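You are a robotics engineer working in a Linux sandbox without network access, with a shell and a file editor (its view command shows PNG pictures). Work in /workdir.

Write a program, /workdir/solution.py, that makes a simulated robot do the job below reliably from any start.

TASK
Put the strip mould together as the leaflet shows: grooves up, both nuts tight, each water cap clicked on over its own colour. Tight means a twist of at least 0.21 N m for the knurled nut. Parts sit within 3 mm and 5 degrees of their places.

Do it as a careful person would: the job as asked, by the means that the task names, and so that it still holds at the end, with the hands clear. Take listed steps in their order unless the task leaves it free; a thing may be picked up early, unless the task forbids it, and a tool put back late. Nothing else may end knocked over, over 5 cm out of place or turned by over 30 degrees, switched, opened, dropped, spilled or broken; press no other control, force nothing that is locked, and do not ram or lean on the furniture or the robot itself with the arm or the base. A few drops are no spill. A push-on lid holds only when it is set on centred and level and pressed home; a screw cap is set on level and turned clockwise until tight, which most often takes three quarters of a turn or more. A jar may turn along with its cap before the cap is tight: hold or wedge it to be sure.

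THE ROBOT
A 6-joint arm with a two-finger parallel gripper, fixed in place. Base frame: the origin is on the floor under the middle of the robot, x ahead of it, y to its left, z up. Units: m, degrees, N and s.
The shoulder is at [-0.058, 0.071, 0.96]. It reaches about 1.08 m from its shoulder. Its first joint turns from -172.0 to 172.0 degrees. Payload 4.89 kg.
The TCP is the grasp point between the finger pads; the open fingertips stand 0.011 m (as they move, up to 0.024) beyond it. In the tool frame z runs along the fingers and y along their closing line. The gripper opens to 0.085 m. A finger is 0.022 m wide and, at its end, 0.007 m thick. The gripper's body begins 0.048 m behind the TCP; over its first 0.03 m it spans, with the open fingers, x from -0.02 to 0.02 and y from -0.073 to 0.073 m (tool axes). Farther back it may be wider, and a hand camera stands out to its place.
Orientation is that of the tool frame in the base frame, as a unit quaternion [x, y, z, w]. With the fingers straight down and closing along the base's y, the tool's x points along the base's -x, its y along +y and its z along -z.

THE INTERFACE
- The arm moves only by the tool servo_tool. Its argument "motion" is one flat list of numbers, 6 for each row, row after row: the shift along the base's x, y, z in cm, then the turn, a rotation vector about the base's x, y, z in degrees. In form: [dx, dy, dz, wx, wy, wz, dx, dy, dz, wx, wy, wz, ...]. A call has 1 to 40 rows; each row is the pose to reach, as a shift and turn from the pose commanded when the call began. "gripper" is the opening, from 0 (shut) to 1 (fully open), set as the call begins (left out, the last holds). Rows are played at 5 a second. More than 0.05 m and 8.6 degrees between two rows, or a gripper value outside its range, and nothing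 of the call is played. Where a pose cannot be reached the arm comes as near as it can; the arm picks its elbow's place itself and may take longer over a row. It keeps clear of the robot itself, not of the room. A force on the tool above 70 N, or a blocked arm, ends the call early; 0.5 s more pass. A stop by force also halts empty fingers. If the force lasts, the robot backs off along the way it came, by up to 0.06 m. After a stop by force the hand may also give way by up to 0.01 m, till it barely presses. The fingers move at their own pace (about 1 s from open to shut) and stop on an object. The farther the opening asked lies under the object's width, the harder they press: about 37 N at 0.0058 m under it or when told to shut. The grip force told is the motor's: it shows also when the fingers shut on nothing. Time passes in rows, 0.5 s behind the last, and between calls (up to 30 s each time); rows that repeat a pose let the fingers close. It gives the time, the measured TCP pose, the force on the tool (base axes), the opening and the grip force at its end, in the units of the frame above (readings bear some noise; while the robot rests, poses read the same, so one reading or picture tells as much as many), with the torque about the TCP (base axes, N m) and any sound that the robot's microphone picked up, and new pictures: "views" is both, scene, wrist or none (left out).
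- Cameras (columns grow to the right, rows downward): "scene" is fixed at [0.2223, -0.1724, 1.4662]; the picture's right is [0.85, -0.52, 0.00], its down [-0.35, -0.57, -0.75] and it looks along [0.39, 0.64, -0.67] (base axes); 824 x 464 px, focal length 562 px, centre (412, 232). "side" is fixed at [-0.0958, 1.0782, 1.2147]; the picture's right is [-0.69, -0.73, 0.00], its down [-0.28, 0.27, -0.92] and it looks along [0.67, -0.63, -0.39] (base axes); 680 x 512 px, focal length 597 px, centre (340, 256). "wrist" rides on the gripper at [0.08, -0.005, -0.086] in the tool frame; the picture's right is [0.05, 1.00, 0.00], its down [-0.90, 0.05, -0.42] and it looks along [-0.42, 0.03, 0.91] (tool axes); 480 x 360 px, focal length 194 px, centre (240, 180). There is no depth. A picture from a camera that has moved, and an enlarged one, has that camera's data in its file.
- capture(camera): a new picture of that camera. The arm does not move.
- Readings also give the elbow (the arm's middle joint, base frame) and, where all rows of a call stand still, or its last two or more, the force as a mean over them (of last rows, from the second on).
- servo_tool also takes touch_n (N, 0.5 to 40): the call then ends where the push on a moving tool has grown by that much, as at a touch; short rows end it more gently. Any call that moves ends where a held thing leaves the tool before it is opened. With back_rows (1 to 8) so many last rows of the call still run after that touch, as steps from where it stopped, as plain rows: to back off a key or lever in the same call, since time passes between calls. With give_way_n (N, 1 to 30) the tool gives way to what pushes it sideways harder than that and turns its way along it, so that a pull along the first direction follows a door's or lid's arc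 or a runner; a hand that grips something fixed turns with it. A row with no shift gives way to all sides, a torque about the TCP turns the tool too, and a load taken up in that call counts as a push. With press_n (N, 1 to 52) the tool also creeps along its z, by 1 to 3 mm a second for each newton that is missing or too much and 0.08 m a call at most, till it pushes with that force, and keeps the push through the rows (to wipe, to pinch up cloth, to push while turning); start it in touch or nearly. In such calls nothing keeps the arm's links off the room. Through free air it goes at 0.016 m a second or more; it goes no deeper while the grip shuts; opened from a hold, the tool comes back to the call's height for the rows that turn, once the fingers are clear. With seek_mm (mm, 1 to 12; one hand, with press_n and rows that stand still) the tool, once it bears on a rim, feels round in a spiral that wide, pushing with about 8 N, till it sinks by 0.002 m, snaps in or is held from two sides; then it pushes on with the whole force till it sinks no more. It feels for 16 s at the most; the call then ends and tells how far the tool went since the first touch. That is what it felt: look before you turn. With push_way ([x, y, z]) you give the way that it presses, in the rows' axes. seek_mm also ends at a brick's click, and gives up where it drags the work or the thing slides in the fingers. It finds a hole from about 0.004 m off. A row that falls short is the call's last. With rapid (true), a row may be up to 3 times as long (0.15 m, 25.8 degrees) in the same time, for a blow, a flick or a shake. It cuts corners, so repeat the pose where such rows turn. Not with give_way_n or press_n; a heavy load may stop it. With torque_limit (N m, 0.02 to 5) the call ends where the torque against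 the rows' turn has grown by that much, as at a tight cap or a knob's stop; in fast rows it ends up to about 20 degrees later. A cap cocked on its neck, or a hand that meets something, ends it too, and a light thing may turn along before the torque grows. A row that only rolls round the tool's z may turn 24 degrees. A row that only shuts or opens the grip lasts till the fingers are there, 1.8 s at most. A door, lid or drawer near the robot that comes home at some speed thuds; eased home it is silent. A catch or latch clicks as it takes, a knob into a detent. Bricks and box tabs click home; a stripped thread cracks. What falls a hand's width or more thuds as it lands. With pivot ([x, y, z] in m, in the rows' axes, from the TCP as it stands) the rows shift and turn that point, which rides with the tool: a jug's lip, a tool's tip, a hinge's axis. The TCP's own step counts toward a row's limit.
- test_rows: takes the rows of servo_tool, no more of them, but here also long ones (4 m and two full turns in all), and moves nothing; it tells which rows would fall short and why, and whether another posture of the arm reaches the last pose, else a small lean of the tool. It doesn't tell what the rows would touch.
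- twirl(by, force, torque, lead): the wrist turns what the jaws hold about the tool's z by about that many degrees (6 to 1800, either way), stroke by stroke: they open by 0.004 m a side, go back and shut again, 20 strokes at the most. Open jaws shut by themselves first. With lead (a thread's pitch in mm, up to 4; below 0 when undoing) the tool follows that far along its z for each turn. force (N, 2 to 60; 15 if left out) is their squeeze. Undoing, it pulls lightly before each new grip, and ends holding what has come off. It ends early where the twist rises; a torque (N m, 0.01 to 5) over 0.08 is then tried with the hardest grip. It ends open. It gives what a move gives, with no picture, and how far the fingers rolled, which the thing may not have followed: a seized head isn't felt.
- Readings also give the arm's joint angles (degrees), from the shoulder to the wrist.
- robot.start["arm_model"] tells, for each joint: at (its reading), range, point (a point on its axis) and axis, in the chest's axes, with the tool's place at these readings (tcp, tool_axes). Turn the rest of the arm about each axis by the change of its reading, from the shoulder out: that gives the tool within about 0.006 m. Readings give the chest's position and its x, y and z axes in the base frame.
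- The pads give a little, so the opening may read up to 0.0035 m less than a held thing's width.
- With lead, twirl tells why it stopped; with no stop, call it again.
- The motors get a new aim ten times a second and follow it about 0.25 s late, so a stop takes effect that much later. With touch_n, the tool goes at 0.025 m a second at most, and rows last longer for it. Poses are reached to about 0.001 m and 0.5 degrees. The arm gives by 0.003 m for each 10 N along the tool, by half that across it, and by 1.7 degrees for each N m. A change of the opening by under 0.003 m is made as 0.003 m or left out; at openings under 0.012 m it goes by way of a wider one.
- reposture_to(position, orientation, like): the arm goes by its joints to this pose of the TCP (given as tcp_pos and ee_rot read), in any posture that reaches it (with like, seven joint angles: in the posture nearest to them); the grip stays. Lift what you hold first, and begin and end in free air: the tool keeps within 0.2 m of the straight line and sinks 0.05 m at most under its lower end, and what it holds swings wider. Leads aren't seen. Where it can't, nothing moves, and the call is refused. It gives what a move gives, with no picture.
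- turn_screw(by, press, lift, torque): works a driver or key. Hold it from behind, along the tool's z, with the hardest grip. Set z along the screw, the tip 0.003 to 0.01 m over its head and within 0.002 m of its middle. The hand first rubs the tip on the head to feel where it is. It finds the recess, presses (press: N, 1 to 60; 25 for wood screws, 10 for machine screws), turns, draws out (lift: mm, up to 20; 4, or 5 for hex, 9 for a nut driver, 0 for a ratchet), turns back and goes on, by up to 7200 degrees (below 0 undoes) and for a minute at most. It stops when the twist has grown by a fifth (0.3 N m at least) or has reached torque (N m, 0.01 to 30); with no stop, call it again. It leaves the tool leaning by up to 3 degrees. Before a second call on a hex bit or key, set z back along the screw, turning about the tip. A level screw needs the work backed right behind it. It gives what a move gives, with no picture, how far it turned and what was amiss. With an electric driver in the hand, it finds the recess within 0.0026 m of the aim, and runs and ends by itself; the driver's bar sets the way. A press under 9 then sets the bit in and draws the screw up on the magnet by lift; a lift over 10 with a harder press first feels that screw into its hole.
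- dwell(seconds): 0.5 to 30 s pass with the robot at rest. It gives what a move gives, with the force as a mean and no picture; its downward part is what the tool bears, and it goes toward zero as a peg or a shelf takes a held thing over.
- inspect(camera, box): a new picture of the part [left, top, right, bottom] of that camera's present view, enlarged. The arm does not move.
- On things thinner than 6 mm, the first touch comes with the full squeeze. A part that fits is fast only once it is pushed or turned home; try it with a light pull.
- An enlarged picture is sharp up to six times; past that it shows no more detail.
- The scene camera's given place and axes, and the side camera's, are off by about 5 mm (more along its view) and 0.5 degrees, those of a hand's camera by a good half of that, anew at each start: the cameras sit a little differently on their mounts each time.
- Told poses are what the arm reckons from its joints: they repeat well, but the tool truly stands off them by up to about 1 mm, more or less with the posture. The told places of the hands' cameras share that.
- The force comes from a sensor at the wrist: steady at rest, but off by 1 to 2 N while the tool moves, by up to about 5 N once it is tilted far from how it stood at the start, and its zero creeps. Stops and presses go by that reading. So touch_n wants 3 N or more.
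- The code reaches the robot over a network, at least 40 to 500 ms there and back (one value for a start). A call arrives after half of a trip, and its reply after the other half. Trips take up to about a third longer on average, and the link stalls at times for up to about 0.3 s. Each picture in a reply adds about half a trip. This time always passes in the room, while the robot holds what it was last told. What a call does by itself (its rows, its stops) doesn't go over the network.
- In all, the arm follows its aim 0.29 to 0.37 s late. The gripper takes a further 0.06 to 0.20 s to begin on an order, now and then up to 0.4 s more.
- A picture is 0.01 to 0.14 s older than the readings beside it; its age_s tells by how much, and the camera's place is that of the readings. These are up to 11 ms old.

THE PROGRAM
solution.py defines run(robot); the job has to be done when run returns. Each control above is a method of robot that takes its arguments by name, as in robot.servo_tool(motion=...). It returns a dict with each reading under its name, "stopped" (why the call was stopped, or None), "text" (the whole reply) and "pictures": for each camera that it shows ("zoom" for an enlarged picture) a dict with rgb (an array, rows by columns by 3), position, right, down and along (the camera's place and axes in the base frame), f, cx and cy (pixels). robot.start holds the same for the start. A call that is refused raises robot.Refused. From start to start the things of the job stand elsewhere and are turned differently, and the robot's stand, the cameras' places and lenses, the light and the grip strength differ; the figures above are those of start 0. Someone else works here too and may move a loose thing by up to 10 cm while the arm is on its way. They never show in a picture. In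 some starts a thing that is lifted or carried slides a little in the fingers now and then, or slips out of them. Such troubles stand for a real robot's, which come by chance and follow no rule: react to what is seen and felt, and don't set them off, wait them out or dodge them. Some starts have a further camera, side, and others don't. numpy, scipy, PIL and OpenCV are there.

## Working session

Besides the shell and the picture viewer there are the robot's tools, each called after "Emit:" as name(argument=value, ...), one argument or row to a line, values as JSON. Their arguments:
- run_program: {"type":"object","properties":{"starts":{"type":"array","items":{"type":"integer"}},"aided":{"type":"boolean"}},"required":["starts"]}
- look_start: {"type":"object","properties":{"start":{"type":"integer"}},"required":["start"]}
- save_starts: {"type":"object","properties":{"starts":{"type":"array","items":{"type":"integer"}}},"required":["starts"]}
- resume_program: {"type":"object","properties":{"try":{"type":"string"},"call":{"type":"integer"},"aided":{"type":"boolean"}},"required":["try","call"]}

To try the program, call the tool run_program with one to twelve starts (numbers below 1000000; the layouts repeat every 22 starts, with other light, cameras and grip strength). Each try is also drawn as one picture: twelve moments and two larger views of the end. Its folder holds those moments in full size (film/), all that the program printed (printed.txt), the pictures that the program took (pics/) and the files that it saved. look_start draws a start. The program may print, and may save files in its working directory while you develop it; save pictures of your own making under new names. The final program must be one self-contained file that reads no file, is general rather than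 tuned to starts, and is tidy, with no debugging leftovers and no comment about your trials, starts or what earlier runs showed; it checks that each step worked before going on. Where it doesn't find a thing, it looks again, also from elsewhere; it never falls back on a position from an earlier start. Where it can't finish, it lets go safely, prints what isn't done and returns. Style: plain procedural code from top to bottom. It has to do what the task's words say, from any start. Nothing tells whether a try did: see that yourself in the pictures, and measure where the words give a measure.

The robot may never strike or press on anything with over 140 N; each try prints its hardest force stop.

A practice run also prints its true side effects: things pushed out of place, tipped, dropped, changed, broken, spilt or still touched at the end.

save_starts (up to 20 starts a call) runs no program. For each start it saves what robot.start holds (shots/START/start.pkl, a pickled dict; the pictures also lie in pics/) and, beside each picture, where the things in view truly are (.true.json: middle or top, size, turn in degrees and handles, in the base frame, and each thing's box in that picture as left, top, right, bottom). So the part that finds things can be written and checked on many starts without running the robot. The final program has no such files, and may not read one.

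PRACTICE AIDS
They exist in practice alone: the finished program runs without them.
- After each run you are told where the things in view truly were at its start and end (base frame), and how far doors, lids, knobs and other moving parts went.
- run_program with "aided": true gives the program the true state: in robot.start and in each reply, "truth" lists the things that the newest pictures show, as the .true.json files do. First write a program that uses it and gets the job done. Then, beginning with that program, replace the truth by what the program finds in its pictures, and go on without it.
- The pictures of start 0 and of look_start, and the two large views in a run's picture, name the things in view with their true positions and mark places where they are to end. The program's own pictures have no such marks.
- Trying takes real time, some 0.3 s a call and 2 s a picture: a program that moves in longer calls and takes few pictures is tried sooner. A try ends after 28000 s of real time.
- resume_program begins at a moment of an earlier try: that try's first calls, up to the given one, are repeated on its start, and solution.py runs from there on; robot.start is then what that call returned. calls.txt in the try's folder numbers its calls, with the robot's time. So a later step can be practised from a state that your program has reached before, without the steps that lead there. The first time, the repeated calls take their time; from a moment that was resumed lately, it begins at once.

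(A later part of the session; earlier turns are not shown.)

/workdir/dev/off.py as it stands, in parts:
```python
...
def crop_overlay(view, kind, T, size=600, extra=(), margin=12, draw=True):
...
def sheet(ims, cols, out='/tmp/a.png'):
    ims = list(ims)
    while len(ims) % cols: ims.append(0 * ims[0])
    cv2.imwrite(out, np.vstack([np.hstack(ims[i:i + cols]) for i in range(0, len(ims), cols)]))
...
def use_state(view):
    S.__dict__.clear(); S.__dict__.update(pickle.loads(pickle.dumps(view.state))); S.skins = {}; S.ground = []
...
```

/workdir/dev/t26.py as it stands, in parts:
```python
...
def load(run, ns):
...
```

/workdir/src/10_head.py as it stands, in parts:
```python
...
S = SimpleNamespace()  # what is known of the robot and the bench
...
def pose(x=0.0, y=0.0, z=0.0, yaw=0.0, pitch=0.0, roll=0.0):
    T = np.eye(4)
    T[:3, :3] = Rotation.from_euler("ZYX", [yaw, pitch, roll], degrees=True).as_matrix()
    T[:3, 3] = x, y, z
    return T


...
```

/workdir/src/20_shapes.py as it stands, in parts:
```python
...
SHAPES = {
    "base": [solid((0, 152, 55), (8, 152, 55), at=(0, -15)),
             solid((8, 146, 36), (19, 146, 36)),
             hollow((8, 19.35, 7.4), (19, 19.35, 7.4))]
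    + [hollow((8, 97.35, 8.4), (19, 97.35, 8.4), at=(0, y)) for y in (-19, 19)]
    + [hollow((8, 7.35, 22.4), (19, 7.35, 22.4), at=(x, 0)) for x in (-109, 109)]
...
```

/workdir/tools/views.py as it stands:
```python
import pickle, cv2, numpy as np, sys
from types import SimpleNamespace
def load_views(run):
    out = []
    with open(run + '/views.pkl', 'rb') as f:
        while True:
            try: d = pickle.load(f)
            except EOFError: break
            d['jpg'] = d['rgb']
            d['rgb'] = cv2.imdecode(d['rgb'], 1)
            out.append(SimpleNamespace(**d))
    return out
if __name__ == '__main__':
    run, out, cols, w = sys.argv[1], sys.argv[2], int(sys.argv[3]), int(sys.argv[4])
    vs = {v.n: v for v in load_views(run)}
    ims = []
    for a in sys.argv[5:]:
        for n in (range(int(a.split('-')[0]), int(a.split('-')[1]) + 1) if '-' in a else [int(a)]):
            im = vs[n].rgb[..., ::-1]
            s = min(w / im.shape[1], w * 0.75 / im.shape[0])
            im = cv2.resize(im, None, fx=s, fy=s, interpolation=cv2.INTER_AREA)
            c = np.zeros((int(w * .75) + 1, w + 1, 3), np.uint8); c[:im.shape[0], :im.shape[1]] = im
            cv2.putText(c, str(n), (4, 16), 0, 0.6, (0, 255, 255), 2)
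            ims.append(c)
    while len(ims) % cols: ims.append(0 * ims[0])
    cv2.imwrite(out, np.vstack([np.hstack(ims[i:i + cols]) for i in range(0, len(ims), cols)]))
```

View /workdir/runs/038_start130/film.png

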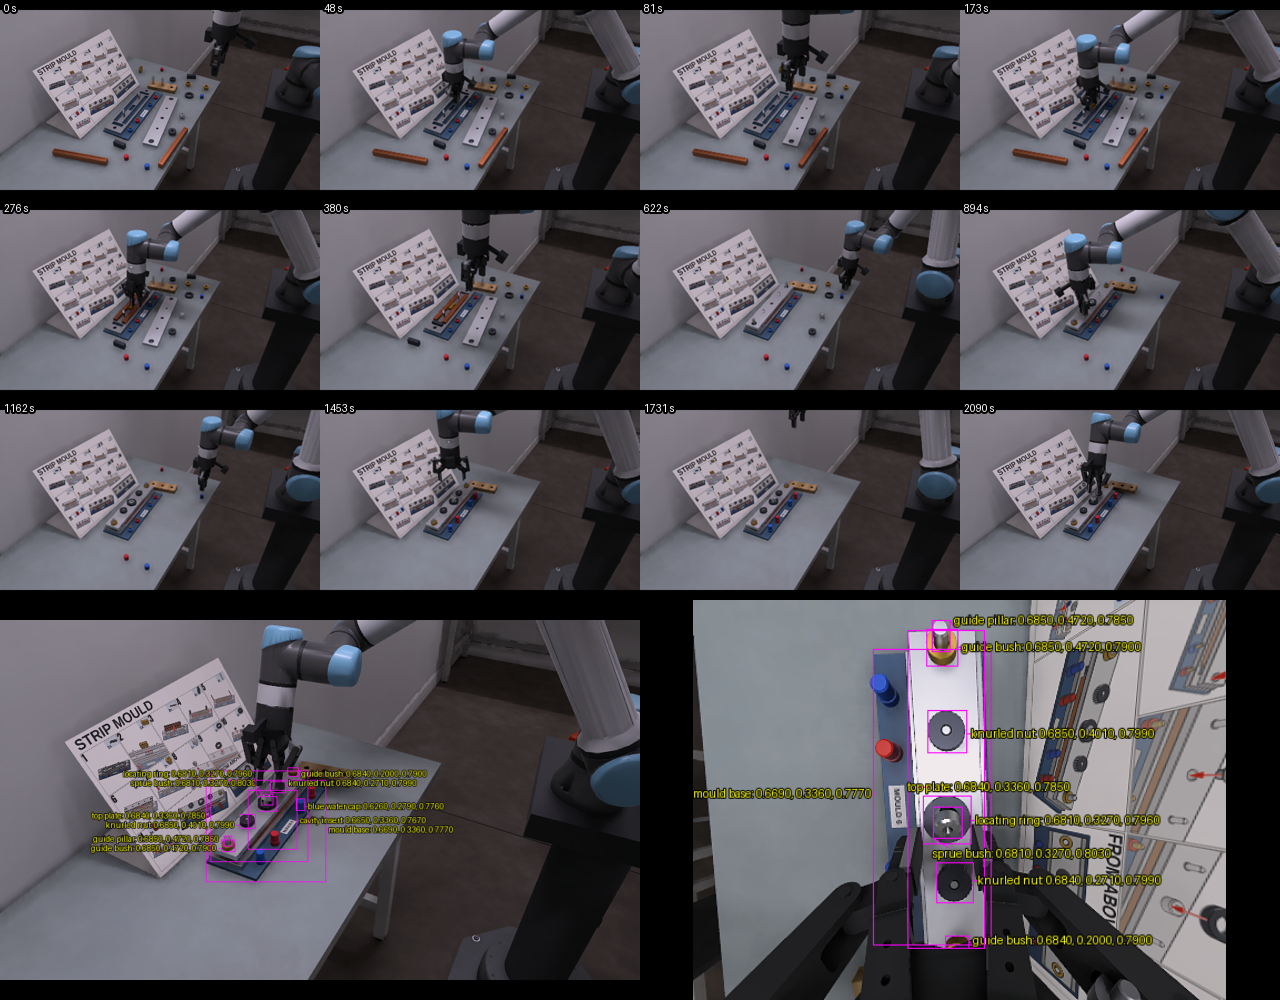

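```bash
cd /workdir && sed 's/  */ /g' runs/038_start130/dev.log | sed -n '/===== red cap/,/fingers met/p' | grep -v -E "^ (still|top plate|rack|red cap|blue cap|guide|end stop|pillar|sprue|knurled|locating|runner|cavity|travel)" | sed 's/stopped in row.*asked.*got//' | cut -c1-200 | grep -v -E "w 85.1|view .*1080" | head -170
```

```text
===== red cap [-57. -58.]
 plan 0 14.73
 mv t=1210 n=19 {'gripper': 0.313} p [357. 22.2 78.1] err [ 0.46 -0.16 -0.2 -0.23 0.03 0.08] F [-0.5 0.2 0.2] T [-0.06 -0.05 0.02] w 26.6 g 0
 view 116 (360, 480) f 1026 real 1942
 there red cap 0.677 [0.42 0.45 0. 0. 0. 0. ]
 mv t=1214 n=10 {'touch_n': 6} p [357.1 22.8 27.9] err [ 0.14 -0.01 -0.4 -0.23 0.03 0.08] F [-0.4 0.3 0.3] T [-0.07 -0.03 0.04] w 26.6 g 0
 mv t=1216 n=1 {'gripper': 0.0} p [357. 22.8 28. ] err [ 0.04 -0.01 -0.3 -0.23 0.03 0.08] F [-0.2 0.3 0.3] T [-0.06 -0.01 0.03] w 16.3 g 22
 view 117 (360, 480) f 1026 real 1946
 there red cap 0.686 [ 0.22 -0.47 0. 0. 0. 0. ]
 grip -0.337 [ 0.29 -0.33 -0.3 0. 0. 0. ]
 mv t=1218 n=2 {} p [356.4 23.3 36.1] err [-0.56 0.49 -0.18 -0.21 0.03 0.08] F [-0.2 0.5 -0.3] T [-0.1 -0.02 -0.01] w 16.3 g 22
 mv t=1223 n=21 {} p [-57.8 -57.8 74.6] err [-0.02 0.28 -0.14 -0.21 -0.14 -0.05] F [-0.5 0.6 0. ] T [-0.1 -0.01 0.01] w 16.3 g 22
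 view 118 (360, 480) f 855 real 1955
 load red cap 0.665 [-0.09 0.34 -0. 0. 0.02 0. ] 0.688 [ 0.04 0.34 -0.06 0. 0.36 0. ]
 view 119 (720, 960) f 684 real 1959
 base 0.507 [ 0.03 0.04 -0.04 0. 0. 0.08]
 mv t=1228 n=1 {} p [-56.8 -58. 62.8] err [ 0.62 0.13 -0.02 -0.23 -0.15 -0.12] F [-0.3 0.8 0.1] T [-0.13 -0.02 0. ] w 16.3 g 22
 mv t=1230 n=9 {'touch_n': 10} p [-57.4 -58. 47.9] err [ 0.02 0.13 2.6 -0.12 -0.13 -0.12] F [-0.1 -0.1 6.5] T [-0.17 -0.06 0.03] w 16.3 g 22
 LOWERED red cap (0, 0) [ 0.02 0.13 0.6 -0.12 -0.13 -0.12] 0.599
 mv t=1233 n=1 {'gripper': 0.286} p [-57.5 -57.9 48. ] err [-0.08 0.23 2.7 -0.23 -0.15 -0.12] F [-0.5 0.6 0.2] T [-0.15 -0.04 0.02] w 24.8 g 0
 mv t=1237 n=4 {} p [-57.4 -57.6 80.6] err [ 0.03 0.52 0.16 -0.22 -0.14 -0.12] F [-0.4 0.2 -0.1] T [-0.06 -0.04 0.01] w 24.8 g 0
 mv t=1238 n=4 {'gripper': 0.0} p [-57.4 -58. 83.5] err [-0.01 0.31 -0.51 0.11 0.02 -0.12] F [-0.3 0.1 -0.3] T [-0.09 -0.01 -0.01] w 0.0 g 18
 mv t=1242 n=13 {'touch_n': 10} p [-57.4 -58. 63.2] err [-0.01 0.31 5.19 0.11 0.02 -0.12] F [-0.6 0.3 1.5] T [-0.08 -0.08 0.01] w 0.0 g 12 
 mv t=1244 n=3 {} p [-57.5 -57.9 63. ] err [-0.11 0.4 3.3 0.23 0.03 -0.12] F [ 0.1 -1.2 8.4] T [-0.12 -0.12 0.02] w 0.0 g 12
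 mv t=1246 n=3 {} p [-57.6 -57.9 62.8] err [-0.21 0.4 6.6 0.23 0.03 -0.12] F [ 1. -3. 14.8] T [-0.22 -0.13 0.02] w 0.0 g 12
 mv t=1247 n=3 {} p [-58. -58.2 62.5] err [-0.61 0.1 9.8 0.23 0.03 -0.12] F [ 1.6 -4.6 21.3] T [-0.27 -0.14 0.01] w 0.0 g 12
 mv t=1249 n=3 {} p [-57.8 -58.3 61.6] err [-0.41 0. 12.4 0.21 0.14 -0.12] F [ 1.2 -6.3 27.6] T [-0.36 -0.11 0. ] w 0.0 g 12 heard: snap
 PRESSED red cap 27.56 -0.414 True
 mv t=1251 n=5 {} p [-57.7 -58.4 73.4] err [-0.31 -0.09 -0.61 0.11 0.02 -0.12] F [-0.4 0.3 0. ] T [-0.08 -0.06 0. ] w 0.0 g 18
 mv t=1253 n=5 {} p [-57.6 -58.4 118.7] err [-0.2 -0.08 -0.28 0.11 0.01 -0.12] F [-0. 0.3 -0.5] T [-0.07 0.02 0.02] w 0.0 g 18
 view 120 (360, 480) f 1026 real 2015
 seated red cap 0.624 [0. 0. 0. 0. 0. 0.]
===== blue cap [ 57. -58.]
 plan 0 14.806
 mv t=1258 n=13 {'gripper': 0.314} p [-239.5 -196. 78.1] err [ 0.17 -0.12 -0.2 0.11 0.04 -0.18] F [-0.3 0.4 0.3] T [-0.11 -0.02 0.01] w 26.6 g 0
 view 121 (360, 480) f 855 real 2018
 there blue cap 0.721 [ 0.12 -0.03 0. 0. 0. 0. ]
 mv t=1262 n=10 {'touch_n': 6} p [-239.2 -195.9 28. ] err [ 0.35 0. -0.3 0.11 0.04 -0.18] F [-0.3 0.5 0.1] T [-0.11 -0.04 0.02] w 26.6 g 0
 mv t=1264 n=1 {'gripper': 0.0} p [-239.2 -195.8 27.8] err [ 0.35 0.1 -0.5 0.11 0.04 -0.23] F [-0.3 0.7 0.3] T [-0.09 -0.03 0.02] w 16.3 g 22
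 view 122 (360, 480) f 1026 real 2022
 there blue cap 0.689 [ 0.04 -0.05 0. 0. 0. 0. ]
 grip -0.351 [-0.06 0.02 -0.5 0. 0. 0. ]
 mv t=1266 n=2 {} p [-239.2 -195.8 35.9] err [ 0.33 0.1 -0.38 0.1 0.04 -0.21] F [-0.1 0.9 -0.3] T [-0.17 -0. 0.02] w 16.3 g 22
 mv t=1270 n=15 {} p [ 57.5 -58.6 74.1] err [ 0.1 -0.27 -0.64 -0.03 0.23 0.1 ] F [-0.1 0.5 -0.3] T [-0.07 -0.06 -0.01] w 16.3 g 22
 view 123 (360, 480) f 855 real 2029
 load blue cap 0.635 [ 0.09 -0.06 -0. 0. 0.04 -0. ] 0.698 [ 0.62 -0.05 -0.45 0. 0.68 -0. ]
 view 124 (720, 960) f 684 real 2033
 base 0.542 [ 0.34 0.22 -0.01 0. 0. -0.02]
 mv t=1275 n=1 {} p [ 57. -58. 62.] err [-0.35 0.28 -0.62 -0.18 0.2 0.12] F [-0.8 0.6 0.1] T [-0.13 -0.1 0.02] w 16.3 g 22
 mv t=1278 n=9 {'touch_n': 10} p [ 57.2 -57.8 47.7] err [-0.15 0.48 2.6 -0.07 0.22 0.12] F [ 0.3 -0.9 7.8] T [-0.15 -0.07 -0.01] w 16.3 g 22
 LOWERED blue cap (0, 0) [-0.15 0.48 0.6 -0.07 0.22 0.12] 0.604
 mv t=1279 n=1 {'gripper': 0.286} p [ 57.2 -57.8 47.8] err [-0.15 0.48 2.7 -0.07 0.22 0.12] F [-0.5 0.6 0.5] T [-0.13 -0.04 0. ] w 24.8 g 0
 mv t=1282 n=4 {} p [ 57.1 -57.7 79.6] err [-0.25 0.58 -0.63 -0.07 0.21 0.11] F [-0.5 0.4 -0.7] T [-0.09 -0.04 0.01] w 24.8 g 0
 mv t=1284 n=4 {'gripper': 0.0} p [ 57.2 -58. 83.5] err [-0.19 0.28 -0.51 -0.03 0.23 0.12] F [-0.4 0.4 -0.5] T [-0.08 -0.06 0.01] w 0.0 g 18
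 mv t=1288 n=13 {'touch_n': 10} p [ 57.6 -57.9 63.1] err [ 0.2 0.38 5.09 -0.03 0.23 0.12] F [-0.5 0.6 1.4] T [-0.12 -0.08 0.01] w 0.0 g 12 
 mv t=1289 n=3 {} p [ 57.6 -57.9 62.8] err [ 0.21 0.38 3.2 -0.03 0.22 0.12] F [-0. -1.2 8.6] T [-0.14 -0.11 0.01] w 0.0 g 12
 mv t=1291 n=3 {} p [ 57.4 -58.2 61.8] err [ 0.01 0.08 5.7 -0.03 0.22 0.12] F [ 0.9 -3.4 14. ] T [-0.2 -0.08 0.02] w 0.0 g 12 heard: snap
 PRESSED blue cap 14.03 -0.214 True
 mv t=1293 n=3 {} p [ 57.3 -58.3 73.6] err [-0.09 -0.02 -0.41 -0.03 0.23 0.12] F [-0.3 0.5 -0.2] T [-0.1 -0.02 0.01] w 0.0 g 18
 mv t=1295 n=5 {} p [ 57.5 -58. 119. ] err [ 0.1 0.28 0.01 -0.03 0.22 0.11] F [-0.5 0.3 -0.6] T [-0.09 -0.05 0. ] w 0.0 g 18
 view 125 (360, 480) f 1026 real 2074
 seated blue cap 0.659 [0. 0. 0. 0. 0. 0.]
===== red cap [115. -58.]
 plan 0 14.707
 mv t=1300 n=15 {'gripper': 0.314} p [-235.7 -111.4 78.1] err [-0.01 0.1 -0.2 0.04 -0.11 -0.18] F [-0.8 0.8 0.1] T [-0.16 -0.08 0. ] w 26.6 g 0
 view 126 (360, 480) f 855 real 2077
 there red cap 0.718 [0.32 0.08 0. 0. 0. 0. ]
 mv t=1304 n=10 {'touch_n': 6} p [-235.3 -111. 27.6] err [ 0.07 0.42 -0.7 0.04 -0.11 -0.18] F [-0.7 0.7 0. ] T [-0.16 -0.08 0.02] w 26.6 g 0
 mv t=1306 n=1 {'gripper': 0.0} p [-235.3 -111.1 27.8] err [ 0.07 0.32 -0.5 0.04 -0.11 -0.18] F [-0.5 0.8 0.1] T [-0.17 -0.07 0.02] w 16.6 g 22
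 view 127 (360, 480) f 1026 real 2081
 there red cap 0.709 [0.35 0.13 0. 0. 0. 0. ]
 grip -0.051 [ 0.31 -0.32 -0.5 0. 0. 0. ]
 mv t=1308 n=2 {} p [-234.9 -111.2 35.5] err [ 0.47 0.21 -0.78 0.04 -0.1 -0.17] F [-0.6 0.2 -0.3] T [-0.07 -0.07 0.01] w 16.6 g 22
 mv t=1312 n=17 {} p [114.5 -57.9 74.6] err [ 0.12 0.17 -0.13 -0. -0. -0.22] F [-0.6 0.8 -0.1] T [-0.11 -0.05 0.01] w 16.6 g 21
 view 128 (360, 480) f 855 real 2088
 load red cap 0.683 [ 0.01 0.08 -0. -0. 0.02 0. ] 0.691 [ 0.1 0.08 -0. -0. 0.37 0. ]
 view 129 (720, 960) f 684 real 2092
 base 0.539 [ 0.23 -0.1 -0.03 0. 0. 0.01]
 mv t=1317 n=1 {} p [114.1 -57.6 62.3] err [-0.31 0.52 -0.32 -0.02 -0.01 -0.24] F [-0.8 0.5 0.2] T [-0.09 -0.09 0.01] w 16.6 g 22
 mv t=1320 n=9 {'touch_n': 10} p [114.4 -57.9 48. ] err [-0.01 0.22 2.9 -0.02 -0.01 -0.24] F [-0.8 0.1 0.8] T [-0.06 -0.09 0. ] w 16.6 g 22 
 LOWERED red cap (0, 0) [-0.01 0.22 0.9 -0.02 -0.01 -0.24] 0.899
 mv t=1321 n=1 {'gripper': 0.289} p [114.4 -57.9 48. ] err [-0. 0.22 -0. -0.02 -0.01 -0.23] F [-0.6 -0.1 0.7] T [-0.03 -0.04 -0.01] w 24.8 g 0
 mv t=1324 n=4 {} p [114.3 -57.8 82.9] err [-0.11 0.32 -0.1 -0.02 -0.01 -0.22] F [-0.5 0.3 -0.3] T [-0.09 -0.05 0.01] w 24.8 g 0
 mv t=1326 n=4 {'gripper': 0.0} p [114.3 -57.8 83.9] err [-0.42 0.56 -0.11 -0. -0. -0.24] F [-0.7 0.2 -0.5] T [-0.08 -0.04 0. ] w 0.0 g 18
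 mv t=1330 n=13 {'touch_n': 10} p [114.9 -57.8 63.2] err [ 0.18 0.56 5.19 -0. -0. -0.24] F [-0.8 0.1 1.3] T [-0.08 -0.1 0. ] w 0.0 g 12 
 mv t=1331 n=3 {} p [114.9 -57.7 63. ] err [ 0.18 0.65 3.3 0.11 0.02 -0.23] F [-0.3 -1.6 9.3] T [-0.14 -0.11 0. ] w 0.0 g 12
 mv t=1333 n=3 {} p [114.9 -57.7 62.8] err [ 0.18 0.65 6.6 0.11 0.02 -0.23] F [-0. -3.5 16.4] T [-0.18 -0.1 0.01] w 0.0 g 12
 mv t=1335 n=3 {} p [114.6 -57.5 62.4] err [-0.12 0.85 9.7 0.11 0.02 -0.23] F [ 0.3 -5.1 23.4] T [-0.23 -0.12 0. ] w 0.0 g 12
 mv t=1336 n=3 {} p [114.9 -57.9 61.5] err [ 0.18 0.45 12.3 0.11 0.02 -0.23] F [ 0.6 -7.3 30.5] T [-0.34 -0.1 0. ] w 0.0 g 12 heard: snap
 PRESSED red cap 30.48 -0.514 True
 mv t=1338 n=5 {} p [114.9 -58.3 73.8] err [ 0.18 0.06 -0.21 -0. -0. -0.24] F [-0.6 0.5 -0.1] T [-0.11 -0.07 0. ] w 0.0 g 18
 mv t=1340 n=5 {} p [114.8 -58.1 118.1] err [ 0.07 0.26 -0.9 -0. -0. -0.22] F [-0.7 0.2 0. ] T [-0.07 -0.09 -0.02] w 0.0 g 18
 view 130 (360, 480) f 1026 real 2143
 seated red cap 0.711 [-0. 0.5 0. 0. 0. 0. ]
 mv t=1344 n=9 {'gripper': 1.0} p [ -0.3 -39.9 150.1] err [-0.25 0.06 0.1 -0.23 0.11 0.06] F [-1.3 0.7 0.2] T [-0.08 -0.05 -0.02] w 84.7 g 0
 view 131 (360, 480) f 1026 real 2146
 seated red cap 0.707 [-0.5 0.5 0. 0. 0. 0. ]
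 view 132 (360, 480) f 1026 real 2146
 seated red cap 0.827 [-0.5 0.5 0. 0. 0. 0. ]
 view 133 (360, 480) f 1026 real 2147
 seated blue cap 0.753 [-1. 0.49 0. 0. 0. 0. ]
 view 134 (360, 480) f 1026 real 2148
 seated blue cap 0.586 [-0.5 0.5 0. 0. 0. 0. ]
 view 135 (360, 480) f 1026 real 2148
 seated guide bush 0.689 [-1. -0.01 0. 0. 0. 0. ]
 view 136 (360, 480) f 1026 real 2149
 seated guide bush 0.64 [-0.5 -0. 0. 0. 0. 0. ]
 view 137 (360, 480) f 1026 real 2150
 seated locating ring 0.086 [1.49 1.51 0. 0. 0. 0. ]
 view 138 (360, 480) f 1026 real 2151
 seated knurled nut 0.43 [-0.5 0.5 0. 0. 0. 0. ]
 view 139 (360, 480) f 1026 real 2151
 seated knurled nut 0.476 [-0.5 0.5 0. 0. 0. 0. ]
 view 140 (360, 480) f 1026 real 2152
 seated sprue bush 0.141 [ 1.5 -0.99 0. 0. 0. 0. ]
TROUBLE the locating ring has left its place
 mv t=1353 n=5 {} p [ -0.2 -39.9 150.1] err [-0.14 0.06 0.1 -0.22 0.11 0.05] F [-0.7 0.5 0.1] T [-0.12 -0.08 0. ] w 84.7 g 0
 mv t=1355 n=4 {} p [ -0.1 -39.9 179.6] err [-0.04 0.05 -0.41 -0.21 0.1 0.05] F [-0.5 0.6 -0.2] T [-0.13 -0.04 -0.01] w 84.7 g 0
 mv t=1358 n=9 {} p [ -2.4 -71. 199.5] err [-0.22 0.11 -0.5 -0.2 0.1 0.05] F [-0.8 -0. -0.3] T [-0.04 -0.09 0. ] w 84.7 g 0
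 mv t=1360 n=4 {'gripper': 1.0} p [ -2.3 -71. 280.2] err [-0.11 0.11 0.2 -0.19 0.09 0.05] F [-0.7 0.3 -0.2] T [-0.07 -0.09 0. ] w 84.7 g 0
 mv t=1363 n=10 {} p [329.6 30.2 279.5] err [ 0.17 -0.07 -0.5 0.23 -0.23 0.14] F [-1.1 0.2 0. ] T [-0.07 -0.13 -0.02] w 84.7 g 0
 mv t=1370 n=6 {} p [ 329.4 -169.6 279.2] err [-0.13 0.12 -0.8 0.12 -0.23 0.03] F [-1.3 0.7 0. ] T [-0.14 -0.18 0.02] w 84.7 g 0
 mv t=1379 n=7 {} p [ 108.9 -169.9 279.9] err [-0.63 -0.07 -0.1 0. -0.23 0.03] F [-0.8 0.2 0. ] T [-0.07 -0.09 0. ] w 84.7 g 0
 mv t=1387 n=7 {} p [-111.2 -170.4 279.5] err [-0.73 -0.45 -0.5 0.23 -0.23 -0.2 ] F [-0.5 0.2 -0.3] T [-0.07 -0.05 -0.01] w 84.7 g 0
 mv t=1395 n=7 {} p [-331.1 -170.3 279.4] err [-0.63 -0.24 -0.6 -0.23 0.11 0.14] F [-0.5 0.3 -0.4] T [-0.09 -0.05 -0.01] w 84.7 g 0
 mv t=1402 n=5 {} p [-265.9 -32.5 279.7] err [ 0.2 0.38 -0.3 -0.23 0.23 0.03] F [-1. 0.5 -0.5] T [-0.11 -0.13 0.01] w 84.7 g 0
 mv t=1411 n=8 {} p [ -0.4 -30.2 279.5] err [ 0.14 -0.35 -0.5 0. -0.11 0.26] F [-0.9 0.3 0.1] T [-0.08 -0.12 0. ] w 84.7 g 0
 follow base 0.685 [ 0.17 0.62 0. 0. 0. -0.01]
 lump locating ring 0.35 0.189 [-13.1 13.8 63.7] [ 0.78 -0.38 0.49] False
 lump locating ring 0.313 0.278 [-32. -39.1 61.6] [-0.31 0.88 0.35] False
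 lump locating ring 0.296 0.603 [11.3 -3.8 48.1] [-0.01 0.01 1. ] False
 lump locating ring 0.269 0.255 [-53.2 -44.9 58.3] [-0.1 0.81 0.58] True
 mv t=1453 n=27 {'gripper': 1.0} p [ 37.1 11.4 147.4] err [-0.1 0.08 -0.7 -0.3 0.17 -0.26] F [-1. 0.3 -0.6] T [-0.05 -0.14 0.03] w 84.7 g 0
 view 148 (360, 480) f 684 real 2274
 mv t=1458 n=19 {'gripper': 1.0} p [ 18.7 -32.6 147.6] err [-0.49 0.16 -0.5 0.02 -0.11 -0.07] F [-0.5 0.1 -0.6] T [-0.08 -0.05 0.01] w 84.7 g 0
 view 149 (360, 480) f 855 real 2277
 mv t=1464 n=19 {'gripper': 1.0} p [-18.4 -3.8 148. ] err [ 0.28 0.18 -0.1 -0.16 -0.33 0.16] F [-0.7 -0.3 -0.3] T [-0.02 -0.1 0.03] w 84.7 g 0
 view 150 (360, 480) f 855 real 2280
 STRAY locating ring 0.296 0.525 [11.4 -3.9 48.4] [ 0.01 -0.02 1. ] False
 lump sprue bush 0.378 0.316 [13.9 -3.7 59.1] [-0.1 0.11 -0.99] False
 lump sprue bush 0.358 0.275 [-43.9 7.2 64.9] [-0.91 -0.08 0.41] True
 lump sprue bush 0.341 0.258 [-11.9 -24.8 56.9] [ 0.72 0.38 -0.58] True
 lump sprue bush 0.256 0.189 [203.2 -1. 6.7] [-0.05 0.11 -0.99] True
 mv t=1502 n=32 {'gripper': 1.0} p [ 39.7 11.6 158.7] err [-0.05 0.14 -0.43 -0.04 0.16 -0. ] F [-1. 0.2 -1. ] T [-0.06 -0.13 -0.01] w 84.7 g 0
 view 151 (360, 480) f 1026 real 2352
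 mv t=1508 n=19 {'gripper': 1.0} p [ 21.9 -32.3 158.8] err [ 0.16 0.32 -0.33 0.07 0.36 -0.07] F [-0.8 -0.2 -0.5] T [ 0.01 -0.1 0.02] w 84.7 g 0
 view 152 (360, 480) f 1026 real 2355
 mv t=1513 n=19 {'gripper': 1.0} p [-16.3 -4. 158.8] err [-0.17 -0.16 -0.33 -0.08 -0.24 0.16] F [-0.5 -0.1 -0.7] T [-0.01 -0.06 0. ] w 84.7 g 0
 view 153 (360, 480) f 1026 real 2358
 STRAY sprue bush 0.378 0.628 [11.1 -4. 56.4] [-0.56 0.3 0.77] False
 STOCK lacking {'locating ring': 1} [('sprue bush', np.float64(0.8))]
===== sprue bush [0. 0.]
 bring sprue bush awkward_grips False 31.21 None 4 -83.294 [ 4. -4.] [ 7. -111.] [-0.6 0.3 0.8] [ 0. -0. 1.]
 mv t=1529 n=1 {'gripper': 0.387} p [-16.3 -4. 158.7] err [-0.16 -0.16 -0.41 -0.08 -0.23 0.15] F [-0.6 0.1 -0.9] T [-0.06 -0.06 0. ] w 32.9 g 0
 mv t=1536 n=29 {'gripper': 0.387} p [ 37.9 -2.8 117.1] err [ 0.36 -0.25 -0.55 0.02 -0.01 -0.02] F [-0.8 -0. -0.9] T [-0.02 0.01 0.04] w 32.9 g 0
 view 154 (360, 480) f 1026 real 2383
 there sprue bush 0.766 [-0.38 -0.08 0. 0. -0. 0.63]
 mv t=1540 n=11 {'touch_n': 6} p [13.6 -3.6 78.9] err [ 2.34 -0. 4.01 0.08 0.07 -0.16] F [-1.5 0.1 -0.8] T [-0.04 -0.05 0.04] w 32.9 g 0 
TROUBLE the fingers met something
```

```bash
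cd /workdir && cat > /tmp/t.py <<'E'
exec(open('/workdir/dev/off.py').read())
run_ = 'runs/038_start130'
vs = {v.n: v for v in load_views(run_)}
SHAPES['leaflet'] = pickle.load(open(run_ + '/stock.pkl', 'rb'))[1]['leaflet']
ims = []
for n in (110, 114, 119, 124, 129, 140, 151, 152):
    v = vs[n]; use_state(v)
    ims.append(crop_overlay(v, 'locating ring', S.base @ pose(z=42 * S.scale), 400, margin=60, draw=False))
sheet(ims, 4)
E
python3 /tmp/t.py; grep -h "heard" runs/038_start130/dev.log | sed 's/  */ /g' | sed 's/err.*heard/heard/' | cut -c1-150; grep -l "has left its place" runs/*/printed.txt
```

```text
 mv t=1199 n=3 {} p [-114.8 -58.5 61.5] heard: snap
 mv t=1249 n=3 {} p [-57.8 -58.3 61.6] heard: snap
 mv t=1291 n=3 {} p [ 57.4 -58.2 61.8] heard: snap
 mv t=1336 n=3 {} p [114.9 -57.9 61.5] heard: snap
runs/027_start72/printed.txt
runs/034_start97/printed.txt
runs/035_start102/printed.txt
runs/038_start130/printed.txt
```

View /tmp/a.png

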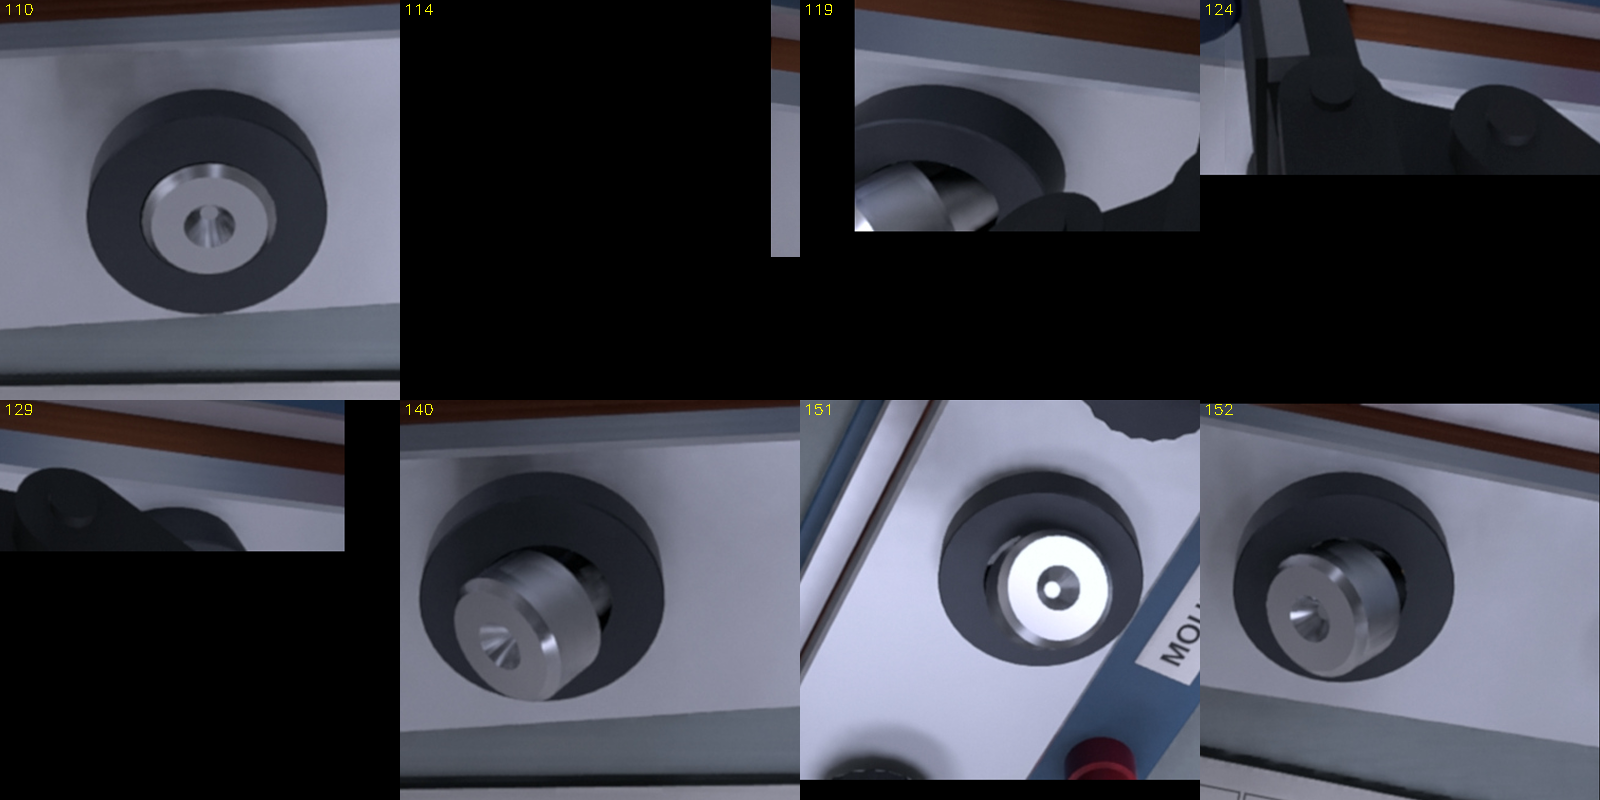

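```bash
cd /workdir && wc -l src/* && cat src/10_head.py src/20_shapes.py
```

```text
   78 src/10_head.py
  149 src/20_shapes.py
  160 src/30_arm.py
  245 src/40_vision.py
  150 src/50_base.py
  270 src/60_survey.py
   78 src/70_ways.py
  275 src/80_grip.py
  208 src/80_strays.py
  248 src/90_job.py
 1861 total
"""Put the strip mould together.

Lengths are in mm, angles in degrees, forces in N. A pose is a 4 x 4 matrix in the
robot's base frame. Things are located by fitting their edges to the wrist camera's
pictures; every part is looked at before it is gripped, in the hand, and once it is in.
"""
from itertools import combinations, islice, permutations, product
from types import SimpleNamespace

import cv2
import numpy as np
from numpy.linalg import inv, norm
from scipy import ndimage
from scipy.optimize import least_squares
from scipy.spatial import Delaunay, cKDTree
from scipy.spatial.transform import Rotation

S = SimpleNamespace()  # what is known of the robot and the bench


class Trouble(Exception):
    """A step did not work out."""


# ---------------------------------------------------------------- poses

def pose(x=0.0, y=0.0, z=0.0, yaw=0.0, pitch=0.0, roll=0.0):
    T = np.eye(4)
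    T[:3, :3] = Rotation.from_euler("ZYX", [yaw, pitch, roll], degrees=True).as_matrix()
    T[:3, 3] = x, y, z
    return T


def twist(v):
    """The pose for a shift and a rotation vector."""
    T = np.eye(4)
    T[:3, :3] = Rotation.from_rotvec(v[3:6], degrees=True).as_matrix()
    T[:3, 3] = v[:3]
    return T


def change(A, B):
    """Shift and rotation vector, in the outer frame's axes, that lead from pose A to B."""
    turn = Rotation.from_matrix(B[:3, :3] @ A[:3, :3].T).as_rotvec(degrees=True)
    return np.r_[B[:3, 3] - A[:3, 3], turn]


def changed(A, v):
    T = twist(v)
    T[:3, :3] = T[:3, :3] @ A[:3, :3]
    T[:3, 3] += A[:3, 3]
    return T


def raised(T, dz):
    return pose(z=dz) @ T


def apply(T, points):
    return np.asarray(points, float) @ T[:3, :3].T + T[:3, 3]


def unit(v):
    return v / (norm(v, axis=-1, keepdims=True) + 1e-12)


def heading(v):
    return np.degrees(np.arctan2(v[1], v[0]))


def angle_between(a, b):
    return np.degrees(np.arccos(np.clip(unit(np.array(a, float)) @ unit(np.array(b, float)), -1, 1)))


def wrapped(angle):
    return (angle + 180) % 360 - 180


# ---------------------------------------------------------------- the kit
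# A shape is a list of stacks. A stack's levels are (z, radius) or (z, half x, half y).
# The sizes are nominal; the kit's scale is measured at the start.

def solid(*levels, at=(0, 0)):
    return np.array(at, float), np.array(levels, float), True


def hollow(*levels, at=(0, 0)):
    return np.array(at, float), np.array(levels, float), False


NIPPLES = [(x, -55.9) for x in (-110, -55, 55, 110)]
SHAPES = {
    "base": [solid((0, 152, 55), (8, 152, 55), at=(0, -15)),
             solid((8, 146, 36), (19, 146, 36)),
             hollow((8, 19.35, 7.4), (19, 19.35, 7.4))]
    + [hollow((8, 97.35, 8.4), (19, 97.35, 8.4), at=(0, y)) for y in (-19, 19)]
    + [hollow((8, 7.35, 22.4), (19, 7.35, 22.4), at=(x, 0)) for x in (-109, 109)]
    + [hollow((8, 6.3), (19, 6.3), at=(x, 0)) for x in (-130, 130)]
    + [solid((20, 3.7), (56, 3.8), (57, 3), at=(x, 0)) for x in (-62, 62)]
    + [solid((8, 9.4), (18, 9.4), (18, 4.4), (27.6, 4.4), (30, 3), at=at) for at in NIPPLES],
    "runner block": [solid((0.7, 18, 7), (21.4, 18, 7), (22, 17.4, 6.4)), hollow((20, 2, 7), (22, 2, 7))],
    "cavity insert": [solid((0.5, 97, 8), (21.6, 97, 8), (22, 96.6, 7.6)),
                      hollow((19.6, 92.5, 3.7), (22, 92.5, 3.7))],
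    "end stop": [solid((0, 21, 6), (1, 22, 7), (21, 22, 7), (22, 21, 6))],
    "guide pillar": [solid((0, 4.8), (1.4, 6), (55.6, 6), (57, 4.8))],
    "top plate": [solid((0.7, 146, 28), (11.2, 146, 28), (12, 145.2, 27.2))]
    + [hollow((0.7, r), (11.3, r), (12, r + 0.7), at=(x, 0))
       for x, r in ((-130, 9.45), (-62, 4.6), (0, 6.35), (62, 4.6), (130, 9.45))],
    "guide bush": [solid((0.8, 8.9), (11, 8.9), (11, 12), (19.6, 12)),
                   hollow((0.8, 6.3), (19.6, 6.3))],
    "sprue bush": [solid((1, 6), (11, 6), (11, 11), (20.3, 11), (22, 9.5)),
                   hollow((17.8, 1.5), (22, 4.2))],
    "locating ring": [solid((0, 20), (8.4, 20)), hollow((0, 11.35), (8.4, 11.35))],
    "knurled nut": [solid((0, 9), (5, 9), (5, 14.7), (14.5, 14.7)),
                    hollow((0, 4.35), (14.5, 4.35))],
    "red cap": [solid((0, 8), (16.5, 8), (18, 6.5)), hollow((0, 4.8), (13, 4.8))],
    "rack": [solid((0, 65, 24), (18, 65, 24))]
    + [hollow((4, 7), (18, 7), at=(x, 0)) for x in (-45, 0, 45)],
}
SHAPES["blue cap"] = SHAPES["red cap"]


def outside(kind, points):
    """Roughly how far points (in the thing's frame) lie outside it; below zero inside."""
    points = points / S.scale
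    gap = np.full(points.shape[:-1], np.inf)
    for at, levels, is_solid in SHAPES[kind]:
        x, y, z = points[..., 0] - at[0], points[..., 1] - at[1], points[..., 2]
        half = [np.interp(z, levels[:, 0], size) for size in levels.T[1:]]
        if len(half) == 1:
            d = np.hypot(x, y) - half[0]
        else:
            d = np.maximum(abs(x) - half[0], abs(y) - half[1])
        d = np.maximum(d, np.maximum(levels[0, 0] - z, z - levels[-1, 0]))
        gap = np.minimum(gap, d) if is_solid else np.maximum(gap, -d)
    return gap * S.scale


def edges(kind, step, eye=None):
    """Points and directions along a thing's edges, and along its outline seen from eye."""
    def count(length):  # the short edges of a long thing are sampled more densely
        return int(max(length, np.sqrt(length * SHAPES[kind][0][1][0, 1] * 1.5)) / step)

    points, ways = [], []
    for at, levels, is_solid in SHAPES[kind]:
        lines, tall = [], np.flatnonzero(np.diff(levels[:, 0]) > 3)
        if levels.shape[1] == 2:
            for z, r in levels:
                a = np.linspace(0, 2 * np.pi, max(6, count(2 * np.pi * r)), endpoint=False)
                points.append(np.c_[at[0] + r * np.cos(a), at[1] + r * np.sin(a), 0 * a + z])
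                ways.append(np.c_[-np.sin(a), np.cos(a), 0 * a])
            if is_solid and eye is not None:
                z, r = levels.T
                to_eye = eye[:2] / S.scale - at
                spread = np.arccos(np.minimum(1, r / (norm(to_eye) + 1e-9)))
                for a in np.radians(heading(to_eye)) + np.array([spread, -spread]):
                    q = np.c_[at[0] + r * np.cos(a), at[1] + r * np.sin(a), z]
                    lines += [(q[i], q[i + 1]) for i in tall]
        else:
            q = np.array([[[at[0] + i * a, at[1] + j * b, z]
                           for i, j in ((1, 1), (-1, 1), (-1, -1), (1, -1))] for z, a, b in levels])
            lines += [(ring[k], ring[k - 1]) for ring in q for k in range(4)]
            lines += [(q[i, k], q[i + 1, k]) for i in tall for k in range(4)]
        for a, b in lines:
            n = count(norm(b - a))
            points.append(a + (b - a) * ((np.arange(n) + 0.5) / max(n, 1))[:, None])
            ways.append(np.tile(unit(b - a), (n, 1)))
    return np.vstack(points) * S.scale, np.vstack(ways)


def corners(kind):
    """The corners of the box round a thing, in its own frame."""
    points = np.array([(x + side * level[1], y + side * level[-1], level[0])
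                       for (x, y), levels, _ in SHAPES[kind] for level in levels for side in (-1, 1)])
    return np.array(list(product(*zip(points.min(0), points.max(0))))) * S.scale


def middle(kind):
    return corners(kind).mean(0)


def extent(kind):
    return np.ptp(corners(kind), axis=0)


def is_long(kind):
    return extent(kind).max() > 100


def is_round(kind, T=np.eye(4)):
    """Whether the thing, lying so, looks the same from all sides."""
    return SHAPES[kind][0][1].shape[1] == 2 and abs(T[2, 2]) > 0.99


def resting(kind, T):
    """The thing turned as in T, standing on the plane z = 0 with its middle over the origin."""
    turn = pose(*-T[:3, 3]) @ T
    foot = 0 if T[2, 2] > 0.99 else apply(turn, edges(kind, 2)[0])[:, 2].min()
    return pose(*-apply(turn, middle(kind))[:2], -foot) @ turn


def settled(kind, T):
    """The thing at T, tipped about its middle by the least turn that lays it level."""
    up = T[2, :3]
    level = [unit(up * keep) for keep in ([(1, 1, 0), (0, 0, 1)] if is_round(kind) else np.eye(3))]
    turn = Rotation.align_vectors([up], [max(level, key=lambda way: way @ up)])[0]
    return T @ twist(np.r_[middle(kind), turn.as_rotvec(degrees=True)]) @ pose(*-middle(kind))


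def is_flat(kind, T):
    """Whether the thing lies level on the bench itself."""
    return np.allclose(T[2], raised(resting(kind, settled(kind, T)), S.table)[2], atol=0.01)


def scenery(without=None):
    return [(thing.kind, thing.pose) for thing in S.things if thing is not without]


def add_thing(kind, T):
    S.things.append(SimpleNamespace(kind=kind, pose=T, fitted=kind == "base", astray=False))
    return S.things[-1]


def things(kind):
    return [thing for thing in S.things if thing.kind == kind]
```

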